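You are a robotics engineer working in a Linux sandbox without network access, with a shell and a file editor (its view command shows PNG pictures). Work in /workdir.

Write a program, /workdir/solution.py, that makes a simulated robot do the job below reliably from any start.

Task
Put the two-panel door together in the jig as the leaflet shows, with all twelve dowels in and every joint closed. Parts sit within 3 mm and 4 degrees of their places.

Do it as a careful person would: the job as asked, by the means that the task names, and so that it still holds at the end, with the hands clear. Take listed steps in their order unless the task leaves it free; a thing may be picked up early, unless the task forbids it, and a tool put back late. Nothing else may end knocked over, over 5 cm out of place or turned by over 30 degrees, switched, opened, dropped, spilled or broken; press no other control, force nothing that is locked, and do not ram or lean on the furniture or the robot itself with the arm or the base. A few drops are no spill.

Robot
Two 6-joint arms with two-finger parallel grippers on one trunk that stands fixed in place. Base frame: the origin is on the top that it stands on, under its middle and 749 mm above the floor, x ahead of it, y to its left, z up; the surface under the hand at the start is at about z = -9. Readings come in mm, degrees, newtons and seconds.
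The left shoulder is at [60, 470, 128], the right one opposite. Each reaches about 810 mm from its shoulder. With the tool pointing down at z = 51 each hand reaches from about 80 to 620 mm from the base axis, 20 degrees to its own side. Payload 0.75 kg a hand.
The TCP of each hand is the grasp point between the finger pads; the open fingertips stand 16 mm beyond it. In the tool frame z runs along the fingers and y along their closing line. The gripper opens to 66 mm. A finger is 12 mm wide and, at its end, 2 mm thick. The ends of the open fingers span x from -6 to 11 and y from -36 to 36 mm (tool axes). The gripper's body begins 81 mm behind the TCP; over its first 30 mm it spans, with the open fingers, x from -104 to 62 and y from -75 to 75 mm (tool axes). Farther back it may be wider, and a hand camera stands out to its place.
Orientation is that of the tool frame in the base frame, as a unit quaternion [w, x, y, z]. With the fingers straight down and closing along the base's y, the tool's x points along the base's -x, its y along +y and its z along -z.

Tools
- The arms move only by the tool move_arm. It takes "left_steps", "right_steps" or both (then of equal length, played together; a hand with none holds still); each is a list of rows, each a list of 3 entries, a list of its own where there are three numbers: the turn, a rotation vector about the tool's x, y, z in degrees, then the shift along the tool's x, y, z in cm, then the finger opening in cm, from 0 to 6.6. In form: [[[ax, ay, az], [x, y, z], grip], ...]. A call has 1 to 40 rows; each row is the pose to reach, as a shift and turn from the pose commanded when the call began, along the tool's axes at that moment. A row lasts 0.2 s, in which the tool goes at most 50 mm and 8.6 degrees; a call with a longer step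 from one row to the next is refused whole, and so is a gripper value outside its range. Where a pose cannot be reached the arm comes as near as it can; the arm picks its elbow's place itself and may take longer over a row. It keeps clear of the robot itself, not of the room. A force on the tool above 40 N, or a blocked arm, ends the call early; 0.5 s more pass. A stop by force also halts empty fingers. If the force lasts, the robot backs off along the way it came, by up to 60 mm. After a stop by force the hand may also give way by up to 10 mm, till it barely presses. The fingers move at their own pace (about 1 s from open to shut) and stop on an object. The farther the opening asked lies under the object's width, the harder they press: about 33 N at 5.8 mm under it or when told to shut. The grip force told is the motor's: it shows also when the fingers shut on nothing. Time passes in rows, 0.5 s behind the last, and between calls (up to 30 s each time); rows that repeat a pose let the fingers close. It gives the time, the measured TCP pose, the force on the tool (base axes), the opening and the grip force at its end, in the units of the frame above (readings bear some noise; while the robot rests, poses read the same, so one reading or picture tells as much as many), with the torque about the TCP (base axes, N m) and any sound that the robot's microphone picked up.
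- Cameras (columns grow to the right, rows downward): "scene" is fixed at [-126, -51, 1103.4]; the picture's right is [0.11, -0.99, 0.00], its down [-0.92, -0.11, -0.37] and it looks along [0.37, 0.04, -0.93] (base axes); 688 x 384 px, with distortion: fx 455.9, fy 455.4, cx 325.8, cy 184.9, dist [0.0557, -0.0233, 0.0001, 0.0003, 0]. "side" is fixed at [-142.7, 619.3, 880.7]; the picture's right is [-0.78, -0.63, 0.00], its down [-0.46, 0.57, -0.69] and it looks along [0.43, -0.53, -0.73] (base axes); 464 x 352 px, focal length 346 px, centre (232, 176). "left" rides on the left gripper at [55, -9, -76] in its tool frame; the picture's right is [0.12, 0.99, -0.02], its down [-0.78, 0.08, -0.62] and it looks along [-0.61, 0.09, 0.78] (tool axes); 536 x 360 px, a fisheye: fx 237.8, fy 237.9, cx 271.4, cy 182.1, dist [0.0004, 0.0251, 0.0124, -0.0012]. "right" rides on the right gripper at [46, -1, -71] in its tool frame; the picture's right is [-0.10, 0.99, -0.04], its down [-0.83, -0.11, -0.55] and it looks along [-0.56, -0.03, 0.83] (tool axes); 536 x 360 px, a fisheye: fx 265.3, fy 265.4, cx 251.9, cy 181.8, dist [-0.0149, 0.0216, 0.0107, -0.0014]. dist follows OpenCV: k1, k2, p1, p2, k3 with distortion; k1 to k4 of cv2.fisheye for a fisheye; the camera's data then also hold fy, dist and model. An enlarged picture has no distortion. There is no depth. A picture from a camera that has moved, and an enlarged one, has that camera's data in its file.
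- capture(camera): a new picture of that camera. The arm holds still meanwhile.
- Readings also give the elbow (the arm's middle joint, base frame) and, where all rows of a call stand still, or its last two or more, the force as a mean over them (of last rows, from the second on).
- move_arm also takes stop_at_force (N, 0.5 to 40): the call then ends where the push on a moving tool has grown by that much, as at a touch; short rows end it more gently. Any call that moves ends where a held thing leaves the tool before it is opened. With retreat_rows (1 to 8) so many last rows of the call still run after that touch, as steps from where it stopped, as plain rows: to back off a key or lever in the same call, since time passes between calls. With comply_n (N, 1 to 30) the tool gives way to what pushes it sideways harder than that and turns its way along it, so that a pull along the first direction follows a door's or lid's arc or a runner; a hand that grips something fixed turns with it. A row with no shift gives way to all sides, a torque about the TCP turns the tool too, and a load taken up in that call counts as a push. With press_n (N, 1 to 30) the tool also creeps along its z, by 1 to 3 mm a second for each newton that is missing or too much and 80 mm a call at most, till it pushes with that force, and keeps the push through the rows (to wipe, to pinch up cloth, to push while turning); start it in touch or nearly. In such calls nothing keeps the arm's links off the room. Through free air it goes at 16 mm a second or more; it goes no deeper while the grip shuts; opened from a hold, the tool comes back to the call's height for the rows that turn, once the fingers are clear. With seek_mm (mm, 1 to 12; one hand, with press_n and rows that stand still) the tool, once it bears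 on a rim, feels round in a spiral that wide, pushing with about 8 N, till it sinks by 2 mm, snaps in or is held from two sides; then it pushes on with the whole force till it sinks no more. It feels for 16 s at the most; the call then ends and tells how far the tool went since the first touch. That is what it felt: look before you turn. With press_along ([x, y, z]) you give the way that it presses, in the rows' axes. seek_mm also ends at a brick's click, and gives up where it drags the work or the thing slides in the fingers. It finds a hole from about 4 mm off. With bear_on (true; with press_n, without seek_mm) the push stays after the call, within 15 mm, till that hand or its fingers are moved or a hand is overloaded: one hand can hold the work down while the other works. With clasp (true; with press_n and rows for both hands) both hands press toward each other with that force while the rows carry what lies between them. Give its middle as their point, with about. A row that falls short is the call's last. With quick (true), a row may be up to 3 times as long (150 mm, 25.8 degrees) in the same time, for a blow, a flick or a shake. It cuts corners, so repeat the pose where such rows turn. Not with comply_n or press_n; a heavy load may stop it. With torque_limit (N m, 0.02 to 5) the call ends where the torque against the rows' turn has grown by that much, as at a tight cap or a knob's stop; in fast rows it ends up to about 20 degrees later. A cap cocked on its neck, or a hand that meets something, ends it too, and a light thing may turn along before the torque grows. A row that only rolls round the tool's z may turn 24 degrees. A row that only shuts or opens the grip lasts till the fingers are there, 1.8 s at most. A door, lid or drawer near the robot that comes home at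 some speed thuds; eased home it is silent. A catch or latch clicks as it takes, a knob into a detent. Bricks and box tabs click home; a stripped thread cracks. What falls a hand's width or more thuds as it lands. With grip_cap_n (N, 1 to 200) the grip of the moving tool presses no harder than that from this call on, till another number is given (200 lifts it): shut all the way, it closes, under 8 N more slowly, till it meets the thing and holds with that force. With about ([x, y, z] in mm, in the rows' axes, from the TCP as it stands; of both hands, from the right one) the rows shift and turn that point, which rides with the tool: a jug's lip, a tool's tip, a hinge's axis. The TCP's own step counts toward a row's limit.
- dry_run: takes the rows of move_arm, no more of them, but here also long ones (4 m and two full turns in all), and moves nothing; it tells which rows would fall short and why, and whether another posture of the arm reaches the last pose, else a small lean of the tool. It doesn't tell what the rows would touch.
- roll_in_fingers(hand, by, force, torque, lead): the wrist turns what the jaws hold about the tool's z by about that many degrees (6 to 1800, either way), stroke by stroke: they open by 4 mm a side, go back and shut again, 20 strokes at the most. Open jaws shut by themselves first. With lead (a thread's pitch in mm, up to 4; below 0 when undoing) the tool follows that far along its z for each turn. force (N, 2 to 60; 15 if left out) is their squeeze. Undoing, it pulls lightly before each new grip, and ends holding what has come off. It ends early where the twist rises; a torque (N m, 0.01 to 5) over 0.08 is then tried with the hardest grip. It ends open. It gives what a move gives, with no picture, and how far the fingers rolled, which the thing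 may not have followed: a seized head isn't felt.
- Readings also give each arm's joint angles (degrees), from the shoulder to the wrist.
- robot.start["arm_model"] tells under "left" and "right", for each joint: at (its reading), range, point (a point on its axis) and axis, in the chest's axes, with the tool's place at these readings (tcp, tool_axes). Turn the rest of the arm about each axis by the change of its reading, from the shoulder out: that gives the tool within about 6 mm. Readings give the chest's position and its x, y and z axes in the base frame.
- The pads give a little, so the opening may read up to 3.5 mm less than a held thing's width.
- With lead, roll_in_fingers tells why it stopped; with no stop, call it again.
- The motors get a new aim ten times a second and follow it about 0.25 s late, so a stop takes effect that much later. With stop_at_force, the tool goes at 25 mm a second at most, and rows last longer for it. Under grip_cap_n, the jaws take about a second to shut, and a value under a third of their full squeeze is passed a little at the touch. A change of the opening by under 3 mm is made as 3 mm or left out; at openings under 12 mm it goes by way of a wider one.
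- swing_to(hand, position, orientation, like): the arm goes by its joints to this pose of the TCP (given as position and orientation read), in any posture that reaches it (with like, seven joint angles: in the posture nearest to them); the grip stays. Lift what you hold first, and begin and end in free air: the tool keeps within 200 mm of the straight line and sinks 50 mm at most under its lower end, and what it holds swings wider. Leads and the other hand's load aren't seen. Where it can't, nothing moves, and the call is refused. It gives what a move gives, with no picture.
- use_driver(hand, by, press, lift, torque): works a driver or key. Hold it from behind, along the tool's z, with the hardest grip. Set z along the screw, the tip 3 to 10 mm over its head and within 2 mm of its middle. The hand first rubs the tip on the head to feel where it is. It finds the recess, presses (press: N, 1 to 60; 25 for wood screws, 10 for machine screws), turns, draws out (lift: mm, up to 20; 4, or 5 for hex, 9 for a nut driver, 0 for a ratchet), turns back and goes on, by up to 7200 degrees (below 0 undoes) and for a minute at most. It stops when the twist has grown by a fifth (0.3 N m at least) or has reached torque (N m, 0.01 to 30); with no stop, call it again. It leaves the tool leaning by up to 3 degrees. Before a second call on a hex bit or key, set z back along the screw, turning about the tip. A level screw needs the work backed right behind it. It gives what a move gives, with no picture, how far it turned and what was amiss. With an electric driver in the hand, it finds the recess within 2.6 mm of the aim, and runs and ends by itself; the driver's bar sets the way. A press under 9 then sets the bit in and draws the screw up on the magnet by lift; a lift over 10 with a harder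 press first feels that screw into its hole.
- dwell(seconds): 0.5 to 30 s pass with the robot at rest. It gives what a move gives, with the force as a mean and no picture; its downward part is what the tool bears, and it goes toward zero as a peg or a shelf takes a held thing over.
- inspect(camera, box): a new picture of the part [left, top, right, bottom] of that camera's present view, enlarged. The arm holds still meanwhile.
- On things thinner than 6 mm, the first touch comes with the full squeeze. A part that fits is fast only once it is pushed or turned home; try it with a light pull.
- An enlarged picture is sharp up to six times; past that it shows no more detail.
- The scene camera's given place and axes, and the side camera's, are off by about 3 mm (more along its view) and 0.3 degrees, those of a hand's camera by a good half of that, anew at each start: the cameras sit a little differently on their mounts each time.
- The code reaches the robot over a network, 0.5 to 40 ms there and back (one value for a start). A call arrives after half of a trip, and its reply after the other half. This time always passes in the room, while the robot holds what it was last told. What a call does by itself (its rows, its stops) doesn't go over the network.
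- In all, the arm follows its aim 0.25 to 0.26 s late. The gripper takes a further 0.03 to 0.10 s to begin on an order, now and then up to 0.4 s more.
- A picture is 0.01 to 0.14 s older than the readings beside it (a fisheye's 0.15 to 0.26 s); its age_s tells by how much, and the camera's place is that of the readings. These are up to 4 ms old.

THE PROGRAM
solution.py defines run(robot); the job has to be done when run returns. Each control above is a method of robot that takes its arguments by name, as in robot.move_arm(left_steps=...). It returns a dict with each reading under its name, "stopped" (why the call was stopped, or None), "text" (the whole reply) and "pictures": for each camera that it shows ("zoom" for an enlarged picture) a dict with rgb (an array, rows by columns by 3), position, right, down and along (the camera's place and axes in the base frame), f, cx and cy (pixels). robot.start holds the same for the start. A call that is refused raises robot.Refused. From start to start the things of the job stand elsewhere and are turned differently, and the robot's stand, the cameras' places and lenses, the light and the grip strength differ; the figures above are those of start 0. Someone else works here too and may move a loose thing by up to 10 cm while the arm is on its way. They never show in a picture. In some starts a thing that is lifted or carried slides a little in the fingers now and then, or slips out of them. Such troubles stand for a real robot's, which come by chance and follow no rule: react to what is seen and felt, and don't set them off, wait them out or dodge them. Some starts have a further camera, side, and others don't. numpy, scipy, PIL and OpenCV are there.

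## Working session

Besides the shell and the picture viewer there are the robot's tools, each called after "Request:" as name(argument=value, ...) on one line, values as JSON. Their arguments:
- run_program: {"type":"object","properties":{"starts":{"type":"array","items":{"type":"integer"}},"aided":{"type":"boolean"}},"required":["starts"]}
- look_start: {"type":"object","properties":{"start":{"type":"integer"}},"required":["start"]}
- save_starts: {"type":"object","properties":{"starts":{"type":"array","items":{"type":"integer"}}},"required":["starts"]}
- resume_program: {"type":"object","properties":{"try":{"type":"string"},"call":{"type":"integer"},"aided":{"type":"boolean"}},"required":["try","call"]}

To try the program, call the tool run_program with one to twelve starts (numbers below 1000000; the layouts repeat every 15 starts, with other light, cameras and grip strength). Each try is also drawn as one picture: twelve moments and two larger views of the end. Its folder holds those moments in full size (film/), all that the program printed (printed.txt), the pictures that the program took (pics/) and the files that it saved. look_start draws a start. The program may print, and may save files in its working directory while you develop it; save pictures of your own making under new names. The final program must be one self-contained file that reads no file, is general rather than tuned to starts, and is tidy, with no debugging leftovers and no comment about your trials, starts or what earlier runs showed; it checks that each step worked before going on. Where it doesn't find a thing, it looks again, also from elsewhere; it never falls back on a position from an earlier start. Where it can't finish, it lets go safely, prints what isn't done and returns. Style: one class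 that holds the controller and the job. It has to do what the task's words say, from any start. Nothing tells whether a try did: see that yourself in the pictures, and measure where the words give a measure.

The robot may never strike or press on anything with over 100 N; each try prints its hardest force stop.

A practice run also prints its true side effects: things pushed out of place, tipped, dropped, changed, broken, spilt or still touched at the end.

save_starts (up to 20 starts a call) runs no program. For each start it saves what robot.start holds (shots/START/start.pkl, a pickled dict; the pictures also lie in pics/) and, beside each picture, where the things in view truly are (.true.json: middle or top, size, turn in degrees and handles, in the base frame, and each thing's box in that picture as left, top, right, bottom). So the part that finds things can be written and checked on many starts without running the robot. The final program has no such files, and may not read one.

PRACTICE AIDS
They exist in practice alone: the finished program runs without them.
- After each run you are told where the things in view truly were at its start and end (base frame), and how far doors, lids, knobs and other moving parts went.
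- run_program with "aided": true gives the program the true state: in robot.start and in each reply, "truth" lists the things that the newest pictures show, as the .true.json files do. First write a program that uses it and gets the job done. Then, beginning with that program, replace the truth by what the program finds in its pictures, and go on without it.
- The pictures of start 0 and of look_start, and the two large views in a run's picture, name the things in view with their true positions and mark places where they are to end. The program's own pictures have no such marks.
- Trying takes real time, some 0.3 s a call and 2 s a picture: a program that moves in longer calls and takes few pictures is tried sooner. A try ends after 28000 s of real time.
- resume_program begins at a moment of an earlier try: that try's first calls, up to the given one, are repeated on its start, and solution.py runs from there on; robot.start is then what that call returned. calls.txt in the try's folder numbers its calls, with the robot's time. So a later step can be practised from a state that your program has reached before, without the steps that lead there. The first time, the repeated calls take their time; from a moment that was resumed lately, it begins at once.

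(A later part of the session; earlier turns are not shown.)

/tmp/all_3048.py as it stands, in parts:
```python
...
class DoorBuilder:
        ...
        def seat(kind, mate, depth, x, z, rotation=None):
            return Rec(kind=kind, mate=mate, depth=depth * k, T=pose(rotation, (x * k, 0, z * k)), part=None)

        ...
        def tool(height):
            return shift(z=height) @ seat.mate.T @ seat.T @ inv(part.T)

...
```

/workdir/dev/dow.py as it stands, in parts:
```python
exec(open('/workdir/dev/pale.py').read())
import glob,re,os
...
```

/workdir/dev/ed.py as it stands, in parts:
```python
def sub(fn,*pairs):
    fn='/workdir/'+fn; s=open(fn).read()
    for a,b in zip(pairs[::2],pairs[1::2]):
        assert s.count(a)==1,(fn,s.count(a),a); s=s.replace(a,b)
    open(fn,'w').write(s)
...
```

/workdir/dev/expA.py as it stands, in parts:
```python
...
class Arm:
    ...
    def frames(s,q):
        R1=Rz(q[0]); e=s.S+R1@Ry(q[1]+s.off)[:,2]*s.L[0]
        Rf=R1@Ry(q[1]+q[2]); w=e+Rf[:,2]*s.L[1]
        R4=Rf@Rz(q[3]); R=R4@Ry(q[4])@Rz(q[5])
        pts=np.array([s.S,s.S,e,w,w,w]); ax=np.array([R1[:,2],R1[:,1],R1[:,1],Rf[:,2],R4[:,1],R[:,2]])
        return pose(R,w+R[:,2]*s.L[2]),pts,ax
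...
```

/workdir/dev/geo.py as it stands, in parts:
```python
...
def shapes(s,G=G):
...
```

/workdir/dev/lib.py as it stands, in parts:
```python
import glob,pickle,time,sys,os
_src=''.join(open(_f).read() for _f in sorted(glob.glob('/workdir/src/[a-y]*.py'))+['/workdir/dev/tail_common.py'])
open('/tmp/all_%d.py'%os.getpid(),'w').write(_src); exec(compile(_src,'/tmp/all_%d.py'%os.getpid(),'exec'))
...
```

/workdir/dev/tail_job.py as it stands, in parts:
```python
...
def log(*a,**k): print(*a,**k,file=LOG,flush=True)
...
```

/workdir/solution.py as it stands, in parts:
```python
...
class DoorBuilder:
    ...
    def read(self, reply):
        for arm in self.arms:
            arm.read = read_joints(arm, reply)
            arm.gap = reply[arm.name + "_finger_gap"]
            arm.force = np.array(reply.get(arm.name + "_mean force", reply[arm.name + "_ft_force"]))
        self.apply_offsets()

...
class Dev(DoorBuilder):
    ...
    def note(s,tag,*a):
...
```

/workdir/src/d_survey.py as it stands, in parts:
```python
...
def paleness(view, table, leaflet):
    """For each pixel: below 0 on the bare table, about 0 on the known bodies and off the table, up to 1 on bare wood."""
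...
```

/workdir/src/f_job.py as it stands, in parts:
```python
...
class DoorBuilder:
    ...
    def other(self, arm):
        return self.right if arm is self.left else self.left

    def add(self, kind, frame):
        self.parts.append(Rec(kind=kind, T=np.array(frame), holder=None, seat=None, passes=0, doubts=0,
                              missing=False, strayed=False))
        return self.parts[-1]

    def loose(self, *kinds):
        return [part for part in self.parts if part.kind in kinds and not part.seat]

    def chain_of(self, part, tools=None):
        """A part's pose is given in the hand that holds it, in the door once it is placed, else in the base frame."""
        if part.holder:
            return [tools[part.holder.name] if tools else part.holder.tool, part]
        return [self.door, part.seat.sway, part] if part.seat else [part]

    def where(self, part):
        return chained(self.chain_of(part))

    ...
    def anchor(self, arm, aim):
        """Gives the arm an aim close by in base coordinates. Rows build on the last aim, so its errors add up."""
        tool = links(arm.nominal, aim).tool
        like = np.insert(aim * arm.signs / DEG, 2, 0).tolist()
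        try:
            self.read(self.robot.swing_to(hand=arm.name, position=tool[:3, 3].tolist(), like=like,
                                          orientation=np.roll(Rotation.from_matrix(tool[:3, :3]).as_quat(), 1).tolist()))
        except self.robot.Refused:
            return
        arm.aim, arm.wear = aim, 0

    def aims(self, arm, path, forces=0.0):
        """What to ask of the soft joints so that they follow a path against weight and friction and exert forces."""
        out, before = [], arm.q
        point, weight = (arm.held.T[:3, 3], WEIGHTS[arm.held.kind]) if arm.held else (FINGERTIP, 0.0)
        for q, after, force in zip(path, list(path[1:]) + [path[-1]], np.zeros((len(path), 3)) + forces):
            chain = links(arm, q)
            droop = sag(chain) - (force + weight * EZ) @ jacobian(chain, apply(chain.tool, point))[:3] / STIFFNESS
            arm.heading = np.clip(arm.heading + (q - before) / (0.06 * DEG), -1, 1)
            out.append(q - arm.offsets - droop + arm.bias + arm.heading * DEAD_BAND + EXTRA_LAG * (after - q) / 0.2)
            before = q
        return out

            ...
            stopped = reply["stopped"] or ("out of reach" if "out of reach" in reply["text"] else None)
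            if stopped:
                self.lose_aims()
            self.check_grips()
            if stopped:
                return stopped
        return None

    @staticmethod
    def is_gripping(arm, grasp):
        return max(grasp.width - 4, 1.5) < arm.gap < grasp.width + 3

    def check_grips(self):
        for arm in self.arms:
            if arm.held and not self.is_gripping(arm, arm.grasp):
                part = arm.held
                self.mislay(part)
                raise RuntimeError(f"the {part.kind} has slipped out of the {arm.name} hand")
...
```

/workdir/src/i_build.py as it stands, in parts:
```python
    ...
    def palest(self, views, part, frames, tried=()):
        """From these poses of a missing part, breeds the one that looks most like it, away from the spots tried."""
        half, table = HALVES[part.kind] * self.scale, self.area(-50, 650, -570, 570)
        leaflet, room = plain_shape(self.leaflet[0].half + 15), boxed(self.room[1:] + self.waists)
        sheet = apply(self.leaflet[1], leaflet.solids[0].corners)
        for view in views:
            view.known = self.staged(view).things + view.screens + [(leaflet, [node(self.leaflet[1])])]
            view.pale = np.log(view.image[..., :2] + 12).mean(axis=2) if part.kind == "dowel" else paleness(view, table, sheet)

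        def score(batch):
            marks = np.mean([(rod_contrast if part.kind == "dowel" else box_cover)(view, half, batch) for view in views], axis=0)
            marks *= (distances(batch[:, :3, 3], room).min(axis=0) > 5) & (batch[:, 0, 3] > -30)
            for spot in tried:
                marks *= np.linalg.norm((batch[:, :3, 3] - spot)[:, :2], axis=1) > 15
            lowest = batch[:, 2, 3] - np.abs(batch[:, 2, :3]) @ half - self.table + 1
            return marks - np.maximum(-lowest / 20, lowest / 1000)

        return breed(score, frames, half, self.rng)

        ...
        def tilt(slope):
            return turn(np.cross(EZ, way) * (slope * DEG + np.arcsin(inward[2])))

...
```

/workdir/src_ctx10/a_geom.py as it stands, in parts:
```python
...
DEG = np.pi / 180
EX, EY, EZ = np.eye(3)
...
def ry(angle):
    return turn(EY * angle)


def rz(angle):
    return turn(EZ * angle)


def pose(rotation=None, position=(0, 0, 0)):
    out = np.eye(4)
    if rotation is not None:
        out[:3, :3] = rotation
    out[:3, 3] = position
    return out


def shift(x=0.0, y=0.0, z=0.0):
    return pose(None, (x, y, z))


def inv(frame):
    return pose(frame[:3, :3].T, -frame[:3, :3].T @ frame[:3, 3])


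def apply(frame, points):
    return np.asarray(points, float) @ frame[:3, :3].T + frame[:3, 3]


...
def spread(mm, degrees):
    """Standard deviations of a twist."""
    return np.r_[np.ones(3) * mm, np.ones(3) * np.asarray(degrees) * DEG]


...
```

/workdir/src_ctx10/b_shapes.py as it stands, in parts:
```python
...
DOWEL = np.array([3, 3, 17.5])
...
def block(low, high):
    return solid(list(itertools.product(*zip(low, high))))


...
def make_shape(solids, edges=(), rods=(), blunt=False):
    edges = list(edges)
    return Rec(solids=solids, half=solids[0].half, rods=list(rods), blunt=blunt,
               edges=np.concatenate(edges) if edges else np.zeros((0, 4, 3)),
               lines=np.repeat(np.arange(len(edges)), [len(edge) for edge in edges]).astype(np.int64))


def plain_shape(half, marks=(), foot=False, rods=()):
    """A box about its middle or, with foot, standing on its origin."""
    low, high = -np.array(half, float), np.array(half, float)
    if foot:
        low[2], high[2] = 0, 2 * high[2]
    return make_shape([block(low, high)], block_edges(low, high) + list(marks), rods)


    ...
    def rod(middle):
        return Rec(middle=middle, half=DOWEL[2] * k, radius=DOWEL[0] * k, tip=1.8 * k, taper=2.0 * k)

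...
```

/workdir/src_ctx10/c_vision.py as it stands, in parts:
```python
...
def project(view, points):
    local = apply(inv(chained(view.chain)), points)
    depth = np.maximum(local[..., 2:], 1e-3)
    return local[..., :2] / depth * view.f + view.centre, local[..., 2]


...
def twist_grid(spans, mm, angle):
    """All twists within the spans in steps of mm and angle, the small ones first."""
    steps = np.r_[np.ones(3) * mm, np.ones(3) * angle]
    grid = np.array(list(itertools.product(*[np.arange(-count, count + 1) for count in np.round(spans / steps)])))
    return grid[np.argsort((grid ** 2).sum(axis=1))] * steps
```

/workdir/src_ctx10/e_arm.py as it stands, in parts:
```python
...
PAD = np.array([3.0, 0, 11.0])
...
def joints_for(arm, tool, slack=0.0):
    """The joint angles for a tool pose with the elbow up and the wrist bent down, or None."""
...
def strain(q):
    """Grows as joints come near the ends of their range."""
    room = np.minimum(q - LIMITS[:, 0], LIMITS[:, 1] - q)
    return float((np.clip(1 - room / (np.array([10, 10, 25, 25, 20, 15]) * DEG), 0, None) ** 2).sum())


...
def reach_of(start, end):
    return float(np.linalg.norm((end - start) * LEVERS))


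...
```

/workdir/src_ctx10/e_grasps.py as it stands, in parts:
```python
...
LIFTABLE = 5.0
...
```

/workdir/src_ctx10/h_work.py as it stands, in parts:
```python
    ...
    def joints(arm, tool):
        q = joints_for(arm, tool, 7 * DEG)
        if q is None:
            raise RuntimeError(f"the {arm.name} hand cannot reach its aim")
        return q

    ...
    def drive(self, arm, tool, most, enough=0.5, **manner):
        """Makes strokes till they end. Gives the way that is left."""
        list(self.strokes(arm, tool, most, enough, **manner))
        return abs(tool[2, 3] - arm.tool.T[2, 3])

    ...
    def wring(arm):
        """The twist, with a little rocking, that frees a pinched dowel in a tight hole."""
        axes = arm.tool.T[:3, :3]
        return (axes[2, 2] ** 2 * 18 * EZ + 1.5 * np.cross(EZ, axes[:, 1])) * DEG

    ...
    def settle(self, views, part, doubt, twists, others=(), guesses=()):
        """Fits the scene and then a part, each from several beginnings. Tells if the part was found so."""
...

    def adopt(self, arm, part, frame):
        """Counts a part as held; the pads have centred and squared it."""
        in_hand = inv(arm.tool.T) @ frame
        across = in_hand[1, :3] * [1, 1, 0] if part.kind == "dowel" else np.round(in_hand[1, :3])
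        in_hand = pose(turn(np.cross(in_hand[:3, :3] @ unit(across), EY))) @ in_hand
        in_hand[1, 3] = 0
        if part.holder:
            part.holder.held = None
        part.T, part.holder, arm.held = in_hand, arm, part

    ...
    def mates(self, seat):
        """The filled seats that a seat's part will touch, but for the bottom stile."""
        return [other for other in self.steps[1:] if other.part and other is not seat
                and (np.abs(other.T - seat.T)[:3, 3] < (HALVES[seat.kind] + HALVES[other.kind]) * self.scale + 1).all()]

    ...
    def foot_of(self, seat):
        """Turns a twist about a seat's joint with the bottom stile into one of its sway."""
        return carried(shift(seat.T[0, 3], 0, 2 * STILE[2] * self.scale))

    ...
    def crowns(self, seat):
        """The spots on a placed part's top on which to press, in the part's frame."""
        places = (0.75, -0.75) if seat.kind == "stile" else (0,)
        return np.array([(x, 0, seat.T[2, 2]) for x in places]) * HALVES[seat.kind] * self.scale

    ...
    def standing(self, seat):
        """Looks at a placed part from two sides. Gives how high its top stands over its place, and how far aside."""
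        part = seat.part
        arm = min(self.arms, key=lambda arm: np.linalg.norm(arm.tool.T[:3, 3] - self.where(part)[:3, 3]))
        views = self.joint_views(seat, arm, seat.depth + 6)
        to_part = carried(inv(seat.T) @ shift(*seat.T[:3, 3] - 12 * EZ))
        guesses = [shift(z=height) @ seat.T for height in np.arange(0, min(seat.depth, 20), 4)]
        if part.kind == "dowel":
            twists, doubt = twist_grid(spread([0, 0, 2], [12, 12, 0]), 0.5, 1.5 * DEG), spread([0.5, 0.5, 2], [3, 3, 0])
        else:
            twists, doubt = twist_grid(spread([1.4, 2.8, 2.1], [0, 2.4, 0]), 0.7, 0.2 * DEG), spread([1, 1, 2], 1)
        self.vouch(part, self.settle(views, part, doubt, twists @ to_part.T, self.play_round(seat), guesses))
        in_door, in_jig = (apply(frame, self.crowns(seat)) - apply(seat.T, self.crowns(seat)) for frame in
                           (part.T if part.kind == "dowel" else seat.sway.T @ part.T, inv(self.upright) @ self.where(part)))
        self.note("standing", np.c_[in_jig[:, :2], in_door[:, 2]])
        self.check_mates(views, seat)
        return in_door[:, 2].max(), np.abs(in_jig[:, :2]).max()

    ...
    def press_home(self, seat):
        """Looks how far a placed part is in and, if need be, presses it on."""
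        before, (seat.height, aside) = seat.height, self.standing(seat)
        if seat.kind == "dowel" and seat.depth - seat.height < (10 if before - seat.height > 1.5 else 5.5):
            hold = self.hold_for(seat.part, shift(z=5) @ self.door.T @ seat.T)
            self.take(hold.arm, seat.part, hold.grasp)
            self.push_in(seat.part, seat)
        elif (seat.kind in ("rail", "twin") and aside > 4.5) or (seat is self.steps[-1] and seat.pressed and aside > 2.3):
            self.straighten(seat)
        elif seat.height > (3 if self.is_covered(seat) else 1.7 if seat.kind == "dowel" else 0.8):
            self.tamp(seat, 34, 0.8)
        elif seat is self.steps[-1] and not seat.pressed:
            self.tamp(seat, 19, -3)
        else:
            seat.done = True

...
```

```bash
cd /workdir && cat > dev/final.sh <<'E'
#!/bin/bash
# builds the final solution.py (no harness, no notes) and lints it
cd /workdir; cat src/[a-y]*.py | grep -v 'self\.note(' > solution.py; python3 -m py_compile solution.py; python3 dev/lint.py; wc -l solution.py; md5sum solution.py
E
cat > dev/lint.py <<'E'
import ast,re,collections,builtins
s=open('/workdir/solution.py').read(); t=ast.parse(s)
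words=collections.Counter(re.findall(r'[A-Za-z_]\w*',s))
for n in ast.walk(t):
    if isinstance(n,ast.FunctionDef):
        if words[n.name]<2 and n.name not in('run','__init__'): print('unused def',n.name)
        st={x.id for x in ast.walk(n) if isinstance(x,ast.Name) and isinstance(x.ctx,ast.Store)}|{a.arg for a in n.args.args}
        ld={x.id for x in ast.walk(n) if isinstance(x,ast.Name) and isinstance(x.ctx,ast.Load)}
        if st-ld-{'_'}: print('unused in',n.name,st-ld-{'_'})
ld={x.id for x in ast.walk(t) if isinstance(x,ast.Name) and isinstance(x.ctx,ast.Load)}
st={x.id for x in ast.walk(t) if isinstance(x,ast.Name) and isinstance(x.ctx,ast.Store)}|{a.arg for a in ast.walk(t) if isinstance(a,ast.arg)}|{n.name for n in ast.walk(t) if isinstance(n,(ast.FunctionDef,ast.ClassDef,ast.ExceptHandler))}|{(a.asname or a.name) for a in ast.walk(t) if isinstance(a,ast.alias)}
print('never read',st-ld-{'_',None}-{n.name for n in ast.walk(t) if isinstance(n,ast.FunctionDef)},'undefined',ld-st-set(dir(builtins)))
al={x.attr for x in ast.walk(t) if isinstance(x,ast.Attribute) and isinstance(x.ctx,ast.Load)}
as_={x.attr for x in ast.walk(t) if isinstance(x,ast.Attribute) and isinstance(x.ctx,ast.Store)}|{k.arg for c in ast.walk(t) if isinstance(c,ast.Call) and getattr(c.func,'id','') in('Rec','changed') for k in c.keywords}
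print('attrs never read',as_-al-{None})
print('long',[(i+1,len(l)) for i,l in enumerate(s.split('\n')) if len(l)>130],'classes',sum(isinstance(n,ast.ClassDef) for n in ast.walk(t)))
print('blank runs',[s[:m.start()].count('\n') for m in re.finditer(r'\n\n\n\n|\n\n\n    ',s)],'over120',sum(len(l)>120 for l in s.split('\n')))
E
chmod +x dev/final.sh; dev/final.sh; sed -n 41,200p src/a_geom.py; cat src/b_shapes.py; sed -n '1,/^def find_path/p' src/e_arm.py
```

```text
unused in aims {'self'}
unused in adopt {'self'}
never read set() undefined set()
attrs never read {'doubt', 'side'}
long [(1881, 132)] classes 1
blank runs [] over120 43
2564 solution.py
1beb4c9c64b12728319a640a02b9dcfb  solution.py
    if rotation is not None:
        out[:3, :3] = rotation
    out[:3, 3] = position
    return out


def shift(x=0.0, y=0.0, z=0.0):
    return pose(None, (x, y, z))


def inv(frame):
    return pose(frame[:3, :3].T, -frame[:3, :3].T @ frame[:3, 3])


def apply(frame, points):
    return np.asarray(points, float) @ frame[:3, :3].T + frame[:3, 3]


def twisted(frame, twist):
    return frame @ pose(turn(twist[3:]), twist[:3])


def poses_of(twists):
    out = np.tile(np.eye(4), (len(twists), 1, 1))
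    out[:, :3, :3], out[:, :3, 3] = Rotation.from_rotvec(twists[:, 3:]).as_matrix(), twists[:, :3]
    return out


def twist_between(start, end):
    step = inv(start) @ end
    return np.r_[step[:3, 3], Rotation.from_matrix(step[:3, :3]).as_rotvec()]


def offset_between(start, end):
    """The shift and turn from one pose to another in base axes."""
    return np.r_[end[:3, 3] - start[:3, 3], start[:3, :3] @ twist_between(start, end)[3:]]


def unit(vector):
    return vector / np.maximum(np.linalg.norm(vector, axis=-1, keepdims=True), 1e-9)


def cross_matrix(v):
    return np.array([[0, -v[2], v[1]], [v[2], 0, -v[0]], [-v[1], v[0], 0.0]])


def carried(frame):
    """Turns a twist of this frame into the same motion as a twist of its parent."""
    axes = frame[:3, :3]
    return np.block([[axes, cross_matrix(frame[:3, 3]) @ axes], [np.zeros((3, 3)), axes]])


def levelled(frame):
    return pose(rz(np.arctan2(frame[1, 0], frame[0, 0])), frame[:3, 3])


def spread(mm, degrees):
    """Standard deviations of a twist."""
    return np.r_[np.ones(3) * mm, np.ones(3) * np.asarray(degrees) * DEG]


def changed(record, **fields):
    return Rec(**{**vars(record), **fields})


def node(frame):
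    """A pose that pictures may correct."""
    return Rec(T=np.array(frame, float))


def restore(nodes, frames):
    for link, frame in zip(nodes, frames):
        link.T = frame


def chained(chain):
    out = np.eye(4)
    for link in chain:
        out = out @ link.T
    return out


# ---------------------------------------------------------------- shapes

# Nominal half sizes of the parts as they stand in the door: x along the jig, y through the door, z up.
STILE = np.array([200, 6, 21.0])
RAIL = np.array([21, 6, 90.0])
PANEL = np.array([72.5, 2.5, 94])
DOWEL = np.array([3, 3, 17.5])
HALVES = dict(stile=STILE, rail=RAIL, twin=RAIL, panel=PANEL, dowel=DOWEL)
WEIGHTS = dict(stile=1.1, rail=0.5, twin=0.5, panel=0.75, dowel=0.0)
HOLES = (10, 169, 189)
BORE, GROOVE, GROOVE_DEPTH = 3.1, 2.75, 5.0
RAIL_HOLE = 21.0
JIG_FLOOR, JIG_TOP = 8.0, 30.0


def solid(corners):
    corners = np.asarray(corners, float)
    middle = (corners.min(axis=0) + corners.max(axis=0)) / 2
    planes = np.unique(ConvexHull(corners).equations.round(5), axis=0)
    half = corners.max(axis=0) - middle
    return Rec(corners=corners, planes=planes, middle=middle, half=half, radius=np.linalg.norm(half))


def block(low, high):
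    return solid(list(itertools.product(*zip(low, high))))


def line(start, end, face, other=None):
    """Points along an edge, each with the edge's direction and the normals of the faces that meet there."""
    start, end = np.array(start, float), np.array(end, float)
    length = np.linalg.norm(end - start)
    count = max(int(length / 2), 2)
    out = np.zeros((count, 4, 3))
    out[:, 0] = start + (end - start) * ((np.arange(count) + 0.75) / (count + 0.5))[:, None]
    out[:, 1:] = (end - start) / length, face, face if other is None else other
    return out


def block_edges(low, high):
    bounds, out = np.array([low, high], float), []
    for axis in range(3):
        a, b = (axis + 1) % 3, (axis + 2) % 3
        for i, j in itertools.product((0, 1), repeat=2):
            ends = bounds.copy()
            ends[:, a], ends[:, b] = bounds[i, a], bounds[j, b]
            out.append(line(*ends, np.eye(3)[a] * (2 * i - 1), np.eye(3)[b] * (2 * j - 1)))
    return out


def hull_edges(body):
    """The edges of a convex solid."""
    on = np.abs(body.corners @ body.planes[:, :3].T + body.planes[:, 3]) < 0.01
    out = []
    for i, j in itertools.combinations(range(len(on)), 2):
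        shared = np.flatnonzero(on[i] & on[j])
        if len(shared) == 2:
            out.append(line(body.corners[i], body.corners[j], *body.planes[shared, :3]))
    return out


def ring(centre, radius, up=1):
    """A hole's rim in a face across z, as four arcs."""
    angles = (np.arange(24) - 2.5) * np.pi / 12
    out = np.zeros((24, 4, 3))
    out[:, 0] = np.c_[np.cos(angles), np.sin(angles), 0 * angles] * radius + centre
    out[:, 1] = np.c_[-np.sin(angles), np.cos(angles), 0 * angles]
    out[:, 2:] = EZ * up
    return list(out.reshape(4, 6, 4, 3))


def rod_outline(rod, eye):
    """The silhouette of a dowel that stands along z: its two sides and its chamfered ends."""
    sight = eye - rod.middle
    toward = unit(sight * [1, 1, 0])
    side = np.cross(EZ, toward)
    heights = np.linspace(-1, 1, 21)[:, None] * (rod.half - rod.taper - 0.5) * EZ
    points = [rod.middle + heights + sign * side * rod.radius for sign in (-1, 1)]
    ways = [np.tile(EZ, (21, 1))] * 2
    angles = np.linspace(-0.9, 0.9, 7)[:, None]
    for end in (-1, 1):
        slope = (sight[2] * end - rod.half) / max(np.linalg.norm(sight[:2]), 1e-6)
        outward = -toward * np.sign(slope)
        tip_shows = abs(slope) * (rod.radius - rod.tip) < rod.taper
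        radius, height = (rod.tip, rod.half) if tip_shows else (rod.radius, rod.half - rod.taper)
        points.append(rod.middle + end * height * EZ + radius * (np.cos(angles) * outward + np.sin(angles) * side))
        ways.append(np.cos(angles) * side - np.sin(angles) * outward)
    return np.concatenate(points), np.concatenate(ways), np.repeat(np.arange(4), [21, 21, 7, 7])


def make_shape(solids, edges=(), rods=(), blunt=False):
    edges = list(edges)
    return Rec(solids=solids, half=solids[0].half, rods=list(rods), blunt=blunt,
               edges=np.concatenate(edges) if edges else np.zeros((0, 4, 3)),
               lines=np.repeat(np.arange(len(edges)), [len(edge) for edge in edges]).astype(np.int64))


def plain_shape(half, marks=(), foot=False, rods=()):
    """A box about its middle or, with foot, standing on its origin."""
    low, high = -np.array(half, float), np.array(half, float)
    if foot:
        low[2], high[2] = 0, 2 * high[2]
    return make_shape([block(low, high)], block_edges(low, high) + list(marks), rods)


def stile_shape(k):
    half, marks = STILE * k, []
    for side in (-1, 1):
        marks += [arc for x in HOLES for arc in ring((side * x * k, 0, half[2]), BORE * k)]
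        corners = [(side * x * k, y * GROOVE * k, half[2]) for x, y in ((16, -1), (163, -1), (163, 1), (16, 1))]
        marks += [line(corners[i - 1], corners[i], EZ) for i in range(4)]
    return plain_shape(half, marks)


def rail_shape(k, grooved):
    (x, _, z), lip, floor = RAIL * k, GROOVE * k, (RAIL[0] - GROOVE_DEPTH) * k
    edges = block_edges(-RAIL * k, RAIL * k)
    for side in grooved:
        edges = [edge[(edge[:, 0, 0] * side < floor) | (np.abs(edge[:, 0, 1]) > lip)] for edge in edges]
        edges += [line((side * x, y, -z), (side * x, y, z), side * EX) for y in (-lip, lip)]
        for end in (-1, 1):
            notch = [(side * a, b, end * z) for a, b in ((x, -lip), (floor, -lip), (floor, lip), (x, lip))]
            edges += [line(notch[i], notch[i + 1], end * EZ) for i in range(3)]
    for side, end in itertools.product((-1, 1), repeat=2):
        edges += ring((side * HOLES[0] * k, 0, end * z), BORE * k, end)
    return make_shape([block(-RAIL * k, RAIL * k)], edges)


def panel_shape(k):
    """A board with chamfered edges, of which only the silhouette is sharp."""
    signs = np.array(list(itertools.product((-1, 1), repeat=3)))
    hull = solid(np.r_[signs * (PANEL - [2, 0, 2]), signs * (PANEL - [0, 1.1, 0])] * k)
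    shape = make_shape([hull], hull_edges(hull), blunt=True)
    hull.corners = signs * PANEL * k
    return shape


def jig_shape(k):
    """A base with two chamfered cheeks and a stop at each end."""
    solids = [block(np.array([-224.5, -34.5, 0]) * k, np.array([224.5, 34.5, JIG_FLOOR]) * k)]
    for a in (-1, 1):
        section = [(0, JIG_FLOOR), (20, JIG_FLOOR), (20, JIG_TOP), (2, JIG_TOP), (0, JIG_TOP - 5)]
        solids.append(solid(k * np.array([(a * (200.75 + 1.05 * d), y, z) for y in (-26, 26) for d, z in section])))
        for b in (-1, 1):
            solids.append(solid(k * np.array([(a * x, b * (6.2 + d), z) for x in (118, 198) for d, z in section])))
    return make_shape(solids, [edge for body in solids for edge in hull_edges(body)])


def dowel_seats(k):
    return [np.array([30 * (2.5 - i), 17 * row, 22.5]) * k for row in (1, -1) for i in range(6)]


def kit_shapes(k):
    """The shapes of a kit that is k times the nominal size. Planks and slats are stiles and rails seen from afar."""
    def rod(middle):
        return Rec(middle=middle, half=DOWEL[2] * k, radius=DOWEL[0] * k, tip=1.8 * k, taper=2.0 * k)

    tray = np.array([91.8, 32, 9]) * k
    return dict(jig=jig_shape(k), plank=plain_shape(STILE * k), stile=stile_shape(k), slat=plain_shape(RAIL * k),
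                rail=rail_shape(k, [1]), twin=rail_shape(k, [-1, 1]), panel=panel_shape(k),
                dowel=make_shape([block(-DOWEL * k * [0.7, 0.7, 0.9], DOWEL * k * [0.7, 0.7, 0.9])], [], [rod(np.zeros(3))]),
                stock=plain_shape(tray, foot=True, rods=[rod(seat) for seat in dowel_seats(k)]),
                tray=plain_shape(tray, foot=True), rack=plain_shape(np.array([85, 50, 14]) * k, foot=True))


# ---------------------------------------------------------------- the arms

UPPER_ARM, FOREARM, HAND = 305.94, 300.0, 199.75
KINK = np.arctan2(60, 300)
LIMITS = np.array([[-110, 110], [-75, 68], [24, 165], [-168, 168], [14, 120], [-170, 170]]) * DEG
LEVERS = np.array([500, 500, 400, 200, 250, 150.0])
STIFFNESS = np.array([43, 265, 227, 78, 37, 10.4]) * 1000
DEAD_BAND = np.array([0.27, 0.62, 0.33, 0.17, 0.12, 0.22]) * DEG
EXTRA_LAG = np.array([0.06, 0, 0.005, 0.012, 0.095, 0.04])
FINGERTIP = np.array([3.0, 0, 16.0])
PAD = np.array([3.0, 0, 11.0])
WIDE_OPEN = 66.0


def links(arm, q):
    """The poses of upper arm, forearm and tool, and each joint's axis with a point on it."""
    waist, shoulder = arm.base[:3, :3] @ rz(q[0]), arm.base[:3, 3]
    upper = pose(waist @ ry(q[1] + KINK), shoulder)
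    fore = pose(waist @ ry(q[1] + q[2]), shoulder + upper[:3, 2] * UPPER_ARM)
    wrist = fore[:3, 3] + fore[:3, 2] * FOREARM
    rolled = fore[:3, :3] @ rz(q[3])
    hand = rolled @ ry(q[4]) @ rz(q[5])
    return Rec(upper=upper, fore=fore, tool=pose(hand, wrist + hand[:, 2] * HAND),
               points=np.array([shoulder, shoulder, fore[:3, 3], wrist, wrist, wrist]),
               axes=np.array([waist[:, 2], waist[:, 1], waist[:, 1], fore[:3, 2], rolled[:, 1], hand[:, 2]]))


def jacobian(chain, point):
    """How a point that rides with the tool shifts and turns with each joint, in base axes."""
    return np.r_[np.cross(chain.axes, point - chain.points).T, chain.axes.T]


def joints_for(arm, tool, slack=0.0):
    """The joint angles for a tool pose with the elbow up and the wrist bent down, or None."""
    tool = inv(arm.base) @ tool
    wrist = tool[:3, 3] - tool[:3, 2] * HAND
    cosine = (wrist @ wrist - UPPER_ARM ** 2 - FOREARM ** 2) / (2 * UPPER_ARM * FOREARM)
    if abs(cosine) > 1:
        return None
    waist, bend = np.arctan2(wrist[1], wrist[0]), np.arccos(cosine)
    lean = (np.arctan2(np.hypot(*wrist[:2]), wrist[2])
            - np.arctan2(FOREARM * np.sin(bend), UPPER_ARM + FOREARM * cosine))
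    rest = (rz(waist) @ ry(lean + bend)).T @ tool[:3, :3]
    q = np.array([waist, lean - KINK, bend + KINK, np.arctan2(rest[1, 2], rest[0, 2]),
                  np.arccos(np.clip(rest[2, 2], -1, 1)), np.arctan2(rest[2, 1], -rest[2, 0])])
    return q if ((q > LIMITS[:, 0] - slack) & (q < LIMITS[:, 1] + slack)).all() else None


def strain(q):
    """Grows as joints come near the ends of their range."""
    room = np.minimum(q - LIMITS[:, 0], LIMITS[:, 1] - q)
    return float((np.clip(1 - room / (np.array([10, 10, 25, 25, 20, 15]) * DEG), 0, None) ** 2).sum())


def sag(chain):
    """How far each joint gives way under the arm's own weight."""
    torque = np.zeros(6)
    for moment, count in ((chain.upper[:3, :3] @ [750, 0, 5650], 2), (chain.fore[:3, 2] * 1750, 3),
                          (chain.tool[:3, 2] * 420, 6)):
        torque[:count] += chain.axes[:count] @ np.cross(EZ, moment)
    return torque / STIFFNESS


def read_pose(reply, name):
    w, x, y, z = reply[name + "_orientation"]
    return pose(Rotation.from_quat([x, y, z, w]).as_matrix(), reply[name + "_position"])


def read_joints(arm, reply):
    """The joint readings, sharpened by the reading of the tool's pose."""
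    q = np.array(reply[arm.name + "_joint angles"])[[0, 1, 3, 4, 5, 6]] * DEG * arm.signs
    chain, tool = links(arm.nominal, q), read_pose(reply, arm.name)
    weights = 1 / spread(0.04, 0.035)
    rows = np.r_[jacobian(chain, tool[:3, 3]) * weights[:, None], np.eye(6) / (0.03 * DEG)]
    return q + np.linalg.lstsq(rows, np.r_[offset_between(chain.tool, tool) * weights, np.zeros(6)], rcond=None)[0]


def lens_of(start, name):
    picture = start["pictures"][name]
    return {**picture, "rgb": None, "name": name, "size": np.array(picture["rgb"].shape[1::-1])}


def forget_errors(arm):
    """Takes an arm's joint readings, its footing and its camera's mount at face value."""
    arm.offsets, arm.mount = np.zeros(6), np.zeros(6)
    arm.base = arm.footing = arm.nominal.base


def make_arm(name, start):
    side = 1 if name == "left" else -1
    shoulder = np.round(np.array(start["arm_model"][name]["point"][1]) + start["chest position"])
    arm = Rec(name=name, side=side, signs=np.array([-side, 1, 1, -side, 1, -side]), shoulder=shoulder,
              nominal=Rec(base=shift(*shoulder)), lens=lens_of(start, name), heading=np.zeros(6), bias=np.zeros(6),
              samples=0, wear=0, grip=WIDE_OPEN, held=None, aim=None, tool=None)
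    arm.camera = inv(read_pose(start, name)) @ camera_pose(arm.lens)
    forget_errors(arm)
    return arm


# ---------------------------------------------------------------- keeping clear

def skin(body, pitch):
    """Points all over a solid with eight corners."""
    cube = body.corners.reshape(2, 2, 2, 3)
    counts = [int(np.linalg.norm(np.diff(cube, axis=axis), axis=-1).max() / pitch) + 2 for axis in range(3)]
    grid = np.array(list(itertools.product(*[np.linspace(0, 1, count) for count in counts])))
    grid = grid[((grid == 0) | (grid == 1)).any(axis=1)]
    shares = np.stack([1 - grid, grid], axis=2)
    return np.einsum("ni,nj,nk,ijkc->nc", shares[:, 0], shares[:, 1], shares[:, 2], cube)


@functools.lru_cache(maxsize=None)
def hand_shape(gap, camera):
    """The fingers and the gripper's body, with points on them and the room that each point needs."""
    sections = [(16.5, -2.5, 8.5, 0, 2.5), (8, -5, 11.5, 0, 8), (-2, -9, 15, 0, 14), (-15, -15, 19, 1, 20),
                (-42, -28, 29, 4, 29), (-72, -22, 24, 6, 29)]
    fingers = [solid([(x, side * (gap / 2 + y), z) for z, *cut in pair for x in cut[:2] for y in cut[2:]])
               for side in (-1, 1) for pair in zip(sections, sections[1:])]
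    body = [block((-22, -75, -97), (24, 75, -70)), block((-42, -24, -135), (30, 24, -85)),
            block((-75, -20, -136), (-42, 20, -110)), block((-114, -26, -138), (-72, 26, -96)),
            block(np.array(camera) + (-7, -9, -22), np.array(camera) + (17, 9, -1)),
            block((-33, -33, -220), (33, 33, -135))]
    shape = make_shape(fingers + body)
    skins = [skin(piece, min(9 - piece.middle[2] / 6, 24)) for piece in shape.solids]
    shape.points = np.concatenate(skins)
    shape.pads = np.repeat([0] * len(fingers) + [6] * len(body), [len(points) for points in skins])
    shape.fingers = make_shape(fingers + body[:1])
    return shape


def hand_of(arm, gap):
    return hand_shape(int(round(gap)), tuple(arm.camera[:3, 3].round()))


UPPER_SHAPE = make_shape([block((-75, -40, 40), (25, 40, 330))])
FORE_SHAPE = make_shape([block((-30, -52, -25), (30, 52, 70)), block((-28, -28, 70), (28, 28, 262))])
UPPER_POINTS = skin(UPPER_SHAPE.solids[0], 60)
FORE_POINTS = np.concatenate([skin(body, 30) for body in FORE_SHAPE.solids])


def arm_bodies(arm, q, gap):
    chain = links(arm, q)
    return [(UPPER_SHAPE, chain.upper), (FORE_SHAPE, chain.fore), (hand_of(arm, gap), chain.tool)]


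def boxed(bodies, frail=()):
    """The boxes round the solids of (shape, pose) pairs. Distances from frail bodies count half."""
    pieces = [(piece, inv(frame), weight) for group, weight in ((bodies, 1), (frail, 0.5))
              for shape, frame in group for piece in shape.solids]
    backs = [weight * shift(*-piece.middle) @ back for piece, back, weight in pieces]
    halves = [weight * piece.half for piece, _, weight in pieces]
    return Rec(backs=np.array(backs, np.float32)[:, :3].transpose(1, 0, 2).reshape(-1, 4),
               halves=np.array(halves, np.float32).T.reshape(-1, 1))


def distances(points, boxes):
    """About how far each box (row) is from each point (column); below zero inside."""
    local = boxes.backs @ np.c_[points, np.ones(len(points))].astype(np.float32).T
    np.abs(local, out=local)
    local -= boxes.halves
    return local.reshape(3, -1, len(points)).max(axis=0)


def clearances(arm, q, gap, boxes, load=None):
    """The distances of an arm, with the points that it carries, from each box, from itself and from its waist axis."""
    chain, hand = links(arm, q), hand_of(arm, gap)
    ahead, pads = hand.points, hand.pads
    if load is not None:
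        ahead, pads = np.r_[ahead, load], np.r_[pads, np.zeros(len(load))]
    points = apply(chain.tool, ahead)
    limbs = np.r_[apply(chain.fore, FORE_POINTS), apply(chain.upper, UPPER_POINTS[UPPER_POINTS[:, 2] > 200])]
    itself = boxed([(UPPER_SHAPE, chain.upper), (FORE_SHAPE, chain.fore)])
    pads = np.r_[pads, np.full(len(limbs), 5)].astype(np.float32)
    return np.r_[(distances(np.r_[points, limbs], boxes) - pads).min(axis=1),
                 distances(points[ahead[:, 2] > -134], itself).min() + 10,
                 (chain.points[3] - chain.points[0]) @ np.cross(chain.axes[1], EZ) - 30]


def clearance(arm, q, gap, boxes, load=None):
    return clearances(arm, q, gap, boxes, load).min()


def reach_of(start, end):
    return float(np.linalg.norm((end - start) * LEVERS))


def find_path(start, goal, rooms, rng, wanted):
```

```bash
cd /workdir && grep -n -B12 -A3 "doubt" src/c_vision.py | cut -c1-170; awk 'length>120 {print FILENAME":"FNR": "$0}' src/*.py | cut -c1-175
```

```text
180-            info, pull = prior.copy(), -prior @ strayed()
181-            for trace in traces:
182-                locate(trace)
183-                match_edges(trace, width)
184-                weighted = trace.rows.T * (trace.weight * trace.share / max(width / 1.5, 1) ** 2)
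185-                info += weighted @ trace.rows
186-                pull += weighted @ trace.gap
187-            for link, step in zip(nodes, np.linalg.solve(info, pull).reshape(-1, 6)):
188-                link.T = twisted(link.T, step)
189-    for trace in traces:
190-        locate(trace)
191-        match_edges(trace, 1.5)
192:    return Rec(traces=traces, doubt=np.linalg.inv(info), sources=shared.T @ prior @ strayed())
193-
194-
195-def support(traces, link=None):
196-    """The share of outline points that lie on an edge, and their number."""
197-    hits = [(np.abs(t.gap) < 1.3) & (t.weight > 0.05) for t in traces if link is None or t.chain[-1] is link]
198-    hits = np.concatenate(hits) if hits else np.zeros(0)
199-    return hits.sum() / max(len(hits), 1), int(hits.sum())
200-
201-
202-def agreement(views, link=None, credit=0.0):
203-    """The share of an outline, or of all, that lies within a third of a millimetre of an edge; short lines count more.
204-
205:    With credit, a thing of which little shows is given the benefit of the doubt.
206-    """
207-    hits, total = credit, credit + 0.5
208-    for trace in traces_of(views, [], 8, link and [link]):
src/b_shapes.py:160:                 dowel=make_shape([block(-DOWEL * k * [0.7, 0.7, 0.9], DOWEL * k * [0.7, 0.7, 0.9])], [], [rod(np.zeros(3))]),
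src/c_vision.py:213:         hits += weights @ ((np.abs(trace.gap) < np.maximum(1.4, trace.view.f / trace.depth / 3)) & (trace.weight > 0.02))
src/c_vision.py:245:             scores += np.where(inside, 1 / (1 + (np.float32(nearness[bins[k], v * inside, u * inside]) / width) ** 2), 0.25)
src/d_survey.py:50:     return np.r_[(start + end) / 2, height], np.arctan2(start[0] - end[0], end[1] - start[1]), np.linalg.norm(end - start)
src/d_survey.py:63:     """For each pixel: below 0 on the bare table, about 0 on the known bodies and off the table, up to 1 on bare wood."""
src/d_survey.py:107:     spine, depth = project(view, frames[:, None, :3, 3] + np.linspace(-0.85, 0.85, 7)[:, None] * half[2] * frames[:, None, :3, 2])
src/d_survey.py:153:             rims = np.minimum(np.maximum.accumulate(light, axis=1), np.maximum.accumulate(light[:, ::-1], axis=1)[:, ::-1])
src/d_survey.py:154:             ridges = np.maximum(np.minimum.accumulate(light, axis=1), np.minimum.accumulate(light[:, ::-1], axis=1)[:, ::-1])
src/e_grasps.py:28:         for flip, side, way, place, tilt in itertools.product(*[(1, -1)] * 3, places, np.arange(-most, most + 1, 15) * DEG):
src/e_grasps.py:36:             found.setdefault(key, Rec(T=tool, width=2 * half[closing], cost=price, least=1.0 if cost < LIFTABLE else -2.5,
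src/f_job.py:89:                 (frail if part.seat or part.missing else sturdy).extend((self.shapes[part.kind], frame) for frame in frames)
src/f_job.py:127:                                           orientation=np.roll(Rotation.from_matrix(tool[:3, :3]).as_quat(), 1).tolist()))
src/f_job.py:257:         view.things = [(self.shapes[part.kind], self.chain_of(part, view.tools)) for part in self.parts if not part.missing]
src/f_job.py:304:                     options.append((cost + 0.4 * rank + strain(q) + reach_of(arm.q, q) / 1500 + self.rng.uniform(0, 0.1), q))
src/f_job.py:356:                 self.add(kind, pose(lying, (x, y, self.table + height - 5.5)) if pale else pose(rz(yaw), (x, y, self.table)))
src/f_job.py:377:         self.leaflet = (plain_shape((100, max(width, 450) / 2 + 15, 170)), pose(rz(yaw) @ ry(18 * DEG), foot) @ shift(85, 0, 150))
src/f_job.py:400:         """Finds the kit with a fixed camera, then looks at it with both hands to learn how far their readings are off."""
src/f_job.py:425:             search([view], link, twist_grid(spread(10, [3, 3, 1.5]), [10, 10, 5], np.array([0.75, 0.75, 1.5]) * DEG), 2.5)
src/g_plan.py:56:             angles = [joints_for(arm, frame @ grasp.T @ shift(z=-back)) for arm, grasp in holds for back in (0, grasp.back)]
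src/g_plan.py:61:                 options.append((sum(strain(q) for q in angles) / 2 + wrists + pivoting + frame[2, 3] / 1000, frame, angles))
src/g_plan.py:72:         pairs = [(start.cost + goal.cost, start, goal) for start in starts for goal in goals if start.arm is not goal.arm]
src/g_plan.py:115:         """The next move that brings a part nearer to its seat: a hold to start from and, maybe, a hand-over; or None."""
src/g_plan.py:134:         """The leaflet's steps. A seat has a pose in the door, a depth and a sway, which a rail shares with its top dowels."""
src/g_plan.py:139:         steps += [("twin", 0, rail, pin, None), ("rail", -outer, rail, pin, None), ("rail", outer, rail, pin, rz(np.pi))]
src/h_work.py:36:             if np.linalg.norm((apply(arm.tool.T, PAD) - apply(tool, PAD)) * [1, 1, 0.6]) < tolerance * (1 + 0.15 * attempt):
src/h_work.py:52:             rows.append(self.joints(arm, next((p for p in poses if joints_for(arm, p, 4 * DEG) is not None), poses[-1])))
src/h_work.py:225:             if arm.tool.T[2, 3] < start[2, 3] + 4 and self.drive(arm, shift(z=16) @ start, 20, 1, wring=self.wring(arm), way=1) > 5:
src/h_work.py:293:         return any(other.part and other.number > seat.number for other in (self.mates(seat) if seat.number else self.steps))
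src/h_work.py:301:         near = {id(other): other for mate in self.mates(seat) for other in [mate] + self.mates(mate) if other is not seat}
src/h_work.py:318:         moves = np.array([apply(mate.sway.T @ mate.part.T @ inv(mate.T), spot) for mate, spot in zip(mates, spots)]) - spots
src/h_work.py:465:                            (part.T if part.kind == "dowel" else seat.sway.T @ part.T, inv(self.upright) @ self.where(part)))
src/h_work.py:487:         elif (seat.kind in ("rail", "twin") and aside > 4.5) or (seat is self.steps[-1] and seat.pressed and aside > 2.3):
src/h_work.py:505:         for part in held or sorted(stiles if seat.kind == "stile" else self.loose(seat.kind), key=lambda part: not part.strayed):
src/i_build.py:10:         foot, starts = self.foot_of(seat), [other.sway.T for other in [seat] + self.mates(seat) if other.kind != "dowel"]
src/i_build.py:68:             view.pale = np.log(view.image[..., :2] + 12).mean(axis=2) if part.kind == "dowel" else paleness(view, table, sheet)
src/i_build.py:71:             marks = np.mean([(rod_contrast if part.kind == "dowel" else box_cover)(view, half, batch) for view in views], axis=0)
src/i_build.py:88:             if np.hypot(*(last - place)[:2, 3]) < max(half.max() / 3, 8) and -5 < (last - place)[2, 3] < 2 * half.max() + 30:
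src/i_build.py:111:                 found = self.settle(views, part, spread(3, 4), twist_grid(spread(2, 0), 1, 1), (), guesses) and likeness > least
src/i_build.py:174:         tools = [pose(tilt(slope) @ tool[:3, :3], near + ahead * way - dip * EZ) @ shift(*-tip) for slope, ahead in stages]
src/i_build.py:231:         for share, roll, flip, tilt in itertools.product((0, 0.35, -0.35, 0.7, -0.7), (0, 20, -20), (1, -1), (0, 25, -25)):
src/i_build.py:233:             tool = pose(np.c_[along * flip, across, np.cross(along * flip, across)], part.T[:3, 3] + along * share * half.max())
src/i_build.py:350:         """Fills the seats in the leaflet's order; goes back to one whose part has come out. Ends with the hands clear."""
src/i_build.py:372:         """Takes stock; if that fails, it looks again from other postures and, where there is one, with the side camera."""
```

```bash
cd /workdir && cp -r src /tmp/src_before && cat > /tmp/e.py <<'E'
import sys; sys.path.insert(0,'/workdir/dev')
from ed import *
def L(fn,d):
    p='/workdir/src/'+fn; ls=open(p).read().split('\n')
    for n,t in d.items():
        assert len(ls[n-1])>120,(fn,n); ind=' '*(len(ls[n-1])-len(ls[n-1].lstrip()))
        ls[n-1]='\n'.join(ind+x if x else x for x in t.split('\n'))
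    open(p,'w').write('\n'.join(ls))
L('b_shapes.py',{160:'dowel=make_shape([block(-core, core)], [], [rod(np.zeros(3))]),'})
sub('src/b_shapes.py','    tray = np.array([91.8, 32, 9]) * k\n','    tray, core = np.array([91.8, 32, 9]) * k, DOWEL * k * [0.7, 0.7, 0.9]\n')
L('c_vision.py',{213:'close = np.abs(trace.gap) < np.maximum(1.4, trace.view.f / trace.depth / 3)\nhits += weights @ (close & (trace.weight > 0.02))',
 245:'gaps = np.float32(nearness[bins[k], v * inside, u * inside])\nscores += np.where(inside, 1 / (1 + (gaps / width) ** 2), 0.25)'})
sub('src/c_vision.py','traces=traces, doubt=np.linalg.inv(info), sources','traces=traces, sources')
L('d_survey.py',{50:'yaw = np.arctan2(start[0] - end[0], end[1] - start[1])\nreturn np.r_[(start + end) / 2, height], yaw, np.linalg.norm(end - start)',
 63:'"""For each pixel: below 0 on the bare table, about 0 on known bodies and off the table, up to 1 on bare wood."""',
 107:'stations = np.linspace(-0.85, 0.85, 7)[:, None] * half[2]\nspine, depth = project(view, frames[:, None, :3, 3] + stations * frames[:, None, :3, 2])',
 153:'mirror = light[:, ::-1]\nrims = np.minimum(np.maximum.accumulate(light, axis=1), np.maximum.accumulate(mirror, axis=1)[:, ::-1])',
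 154:'ridges = np.maximum(np.minimum.accumulate(light, axis=1), np.minimum.accumulate(mirror, axis=1)[:, ::-1])'})
L('e_grasps.py',{28:'tilts, least = np.arange(-most, most + 1, 15) * DEG, 1.0 if cost < LIFTABLE else -2.5\nfor flip, side, way, place, tilt in itertools.product(*[(1, -1)] * 3, places, tilts):',
 36:'found.setdefault(key, Rec(T=tool, width=2 * half[closing], cost=price, least=least,'})
sub('src/e_arm.py','name=name, side=side, signs','name=name, signs')
L('f_job.py',{89:'group = frail if part.seat or part.missing else sturdy\ngroup += [(self.shapes[part.kind], frame) for frame in frames]',
 127:'orientation=quaternion))',
 257:'view.things = [(self.shapes[part.kind], self.chain_of(part, view.tools))\n               for part in self.parts if not part.missing]',
 304:'effort = cost + 0.4 * rank + strain(q) + reach_of(arm.q, q) / 1500\noptions.append((effort + self.rng.uniform(0, 0.1), q))',
 356:'level = self.table + (height - 5.5) * pale\nself.add(kind, pose(lying if pale else rz(yaw), (x, y, level)))',
 377:'self.leaflet = (plain_shape((100, max(width, 450) / 2 + 15, 170)),\n                pose(rz(yaw) @ ry(18 * DEG), foot) @ shift(85, 0, 150))',
 400:'"""Finds the kit with a fixed camera, then looks at it with both hands to learn their readings\' errors."""',
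 425:'steps = np.array([0.75, 0.75, 1.5]) * DEG\nsearch([view], link, twist_grid(spread(10, [3, 3, 1.5]), [10, 10, 5], steps), 2.5)'})
sub('src/f_job.py','''        like = np.insert(aim * arm.signs / DEG, 2, 0).tolist()
''','''        like = np.insert(aim * arm.signs / DEG, 2, 0).tolist()
        quaternion = np.roll(Rotation.from_matrix(tool[:3, :3]).as_quat(), 1).tolist()
''','    def aims(self, arm,','    @staticmethod\n    def aims(arm,')
L('g_plan.py',{56:'angles = [joints_for(arm, frame @ grasp.T @ shift(z=-back))\n          for arm, grasp in holds for back in (0, grasp.back)]',
 61:'cost = sum(strain(q) for q in angles) / 2 + wrists + pivoting + frame[2, 3] / 1000\noptions.append((cost, frame, angles))',
 72:'pairs = [(start.cost + goal.cost, start, goal)\n         for start in starts for goal in goals if start.arm is not goal.arm]',
 115:'"""The next move that brings a part nearer its seat: a hold to start from and maybe a hand-over; or None."""',
 134:'"""The leaflet\'s steps.\n\nA seat has a pose in the door, a depth and a sway, which a rail shares with its top dowels.\n"""',
 139:'steps += [("twin", 0, rail, pin, None)]\nsteps += [("rail", -outer, rail, pin, None), ("rail", outer, rail, pin, rz(np.pi))]'})
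L('h_work.py',{36:'error = np.linalg.norm((apply(arm.tool.T, PAD) - apply(tool, PAD)) * [1, 1, 0.6])\nif error < tolerance * (1 + 0.15 * attempt):',
 52:'reachable = (frame for frame in poses if joints_for(arm, frame, 4 * DEG) is not None)\nrows.append(self.joints(arm, next(reachable, poses[-1])))',
 225:'stuck = arm.tool.T[2, 3] < start[2, 3] + 4\nif stuck and self.drive(arm, shift(z=16) @ start, 20, 1, wring=self.wring(arm), way=1) > 5:',
 293:'others = self.mates(seat) if seat.number else self.steps\nreturn any(other.part and other.number > seat.number for other in others)',
 301:'near = {other.number: other for mate in self.mates(seat)\n        for other in [mate] + self.mates(mate) if other is not seat}',
 318:'moves = np.array([apply(mate.sway.T @ mate.part.T @ inv(mate.T), spot) - spot\n                  for mate, spot in zip(mates, spots)])',
 465:'(placed, inv(self.upright) @ self.where(part)))',
 487:'elif aside > (4.5 if seat.kind in ("rail", "twin") else 2.3 if is_last and seat.pressed else np.inf):',
 505:'spares = stiles if seat.kind == "stile" else self.loose(seat.kind)\nfor part in held or sorted(spares, key=lambda part: not part.strayed):'})
sub('src/h_work.py','''        in_door, in_jig = (apply(frame, self.crowns(seat)) - apply(seat.T, self.crowns(seat)) for frame in
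                           (placed,''','''        placed = part.T if part.kind == "dowel" else seat.sway.T @ part.T
        in_door, in_jig = (apply(frame, self.crowns(seat)) - apply(seat.T, self.crowns(seat))
                           for frame in (placed,''','''        before, (seat.height, aside) = seat.height, self.standing(seat)
''','''        before, is_last = seat.height, seat is self.steps[-1]
        seat.height, aside = self.standing(seat)
''','elif seat is self.steps[-1] and not seat.pressed','elif is_last and not seat.pressed','    def adopt(self, arm,','    @staticmethod\n    def adopt(arm,')
L('i_build.py',{10:'foot = self.foot_of(seat)\nstarts = [other.sway.T for other in [seat] + self.mates(seat) if other.kind != "dowel"]',
 68:'view.pale = np.log(view.image[..., :2] + 12).mean(axis=2) if is_rod else paleness(view, table, sheet)',
 71:'marks = np.mean([(rod_contrast if is_rod else box_cover)(view, half, batch) for view in views], axis=0)',
 88:'x, y, height = (last - place)[:3, 3]\nif np.hypot(x, y) < max(half.max() / 3, 8) and -5 < height < 2 * half.max() + 30:',
 111:'fits = self.settle(views, part, spread(3, 4), twist_grid(spread(2, 0), 1, 1), (), guesses)\nfound = fits and likeness > least',
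 174:'tools = [pose(tilt(slope) @ tool[:3, :3], near + ahead * way - dip * EZ) @ shift(*-tip)\n         for slope, ahead in stages]',
 231:'shares = (0, 0.35, -0.35, 0.7, -0.7)\nfor share, roll, flip, tilt in itertools.product(shares, (0, 20, -20), (1, -1), (0, 25, -25)):',
 233:'axes = np.c_[along * flip, across, np.cross(along * flip, across)]\ntool = pose(axes, part.T[:3, 3] + along * share * half.max())',
 350:'"""Fills the seats in the leaflet\'s order, going back to one whose part has come out, and clears the hands."""',
 372:'"""Takes stock; if that fails, it looks again from other postures and with the side camera, if any."""'})
sub('src/i_build.py','''        sheet = apply(self.leaflet[1], leaflet.solids[0].corners)
''','''        sheet, is_rod = apply(self.leaflet[1], leaflet.solids[0].corners), part.kind == "dowel"
''')
E
python3 /tmp/e.py && dev/final.sh && python3 dev/smoke.py; cat dev/smoke.py; awk 'length>120 {print FILENAME":"FNR": "$0}' src/*.py; df -h /workdir | tail -1; du -sh runs
```

```text
unused in obstacles {'group'}
never read set() undefined set()
attrs never read set()
long [] classes 1
blank runs [] over120 0
2601 solution.py
7ef05f04a94bd72bd4635125733d226f  solution.py
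smoke ok inspect
import runpy,pickle,os,sys
os.makedirs('/tmp/999_smoke',exist_ok=True); os.chdir('/tmp/999_smoke')
class Stop(BaseException): pass
class R:
    class Refused(Exception): pass
    start=pickle.load(open('/workdir/shots/0/start.pkl','rb')); n=0
    def __getattr__(s,name):
        def f(**k):
            s.n+=1
            if name=='inspect' or s.n>6: raise Stop(name)
            return dict(s.start,stopped=None,text='')
        return f
try: runpy.run_path('/workdir/solution.py')['run'](R()); print('smoke: returned')
except Stop as e: print('smoke ok',e)
/dev/vda        252G   32G   50G  39% /
28G	runs
```

```bash
cd /workdir && cp solution.py final_A.py && cp -r src src_runA
```

```text
(no output)
```

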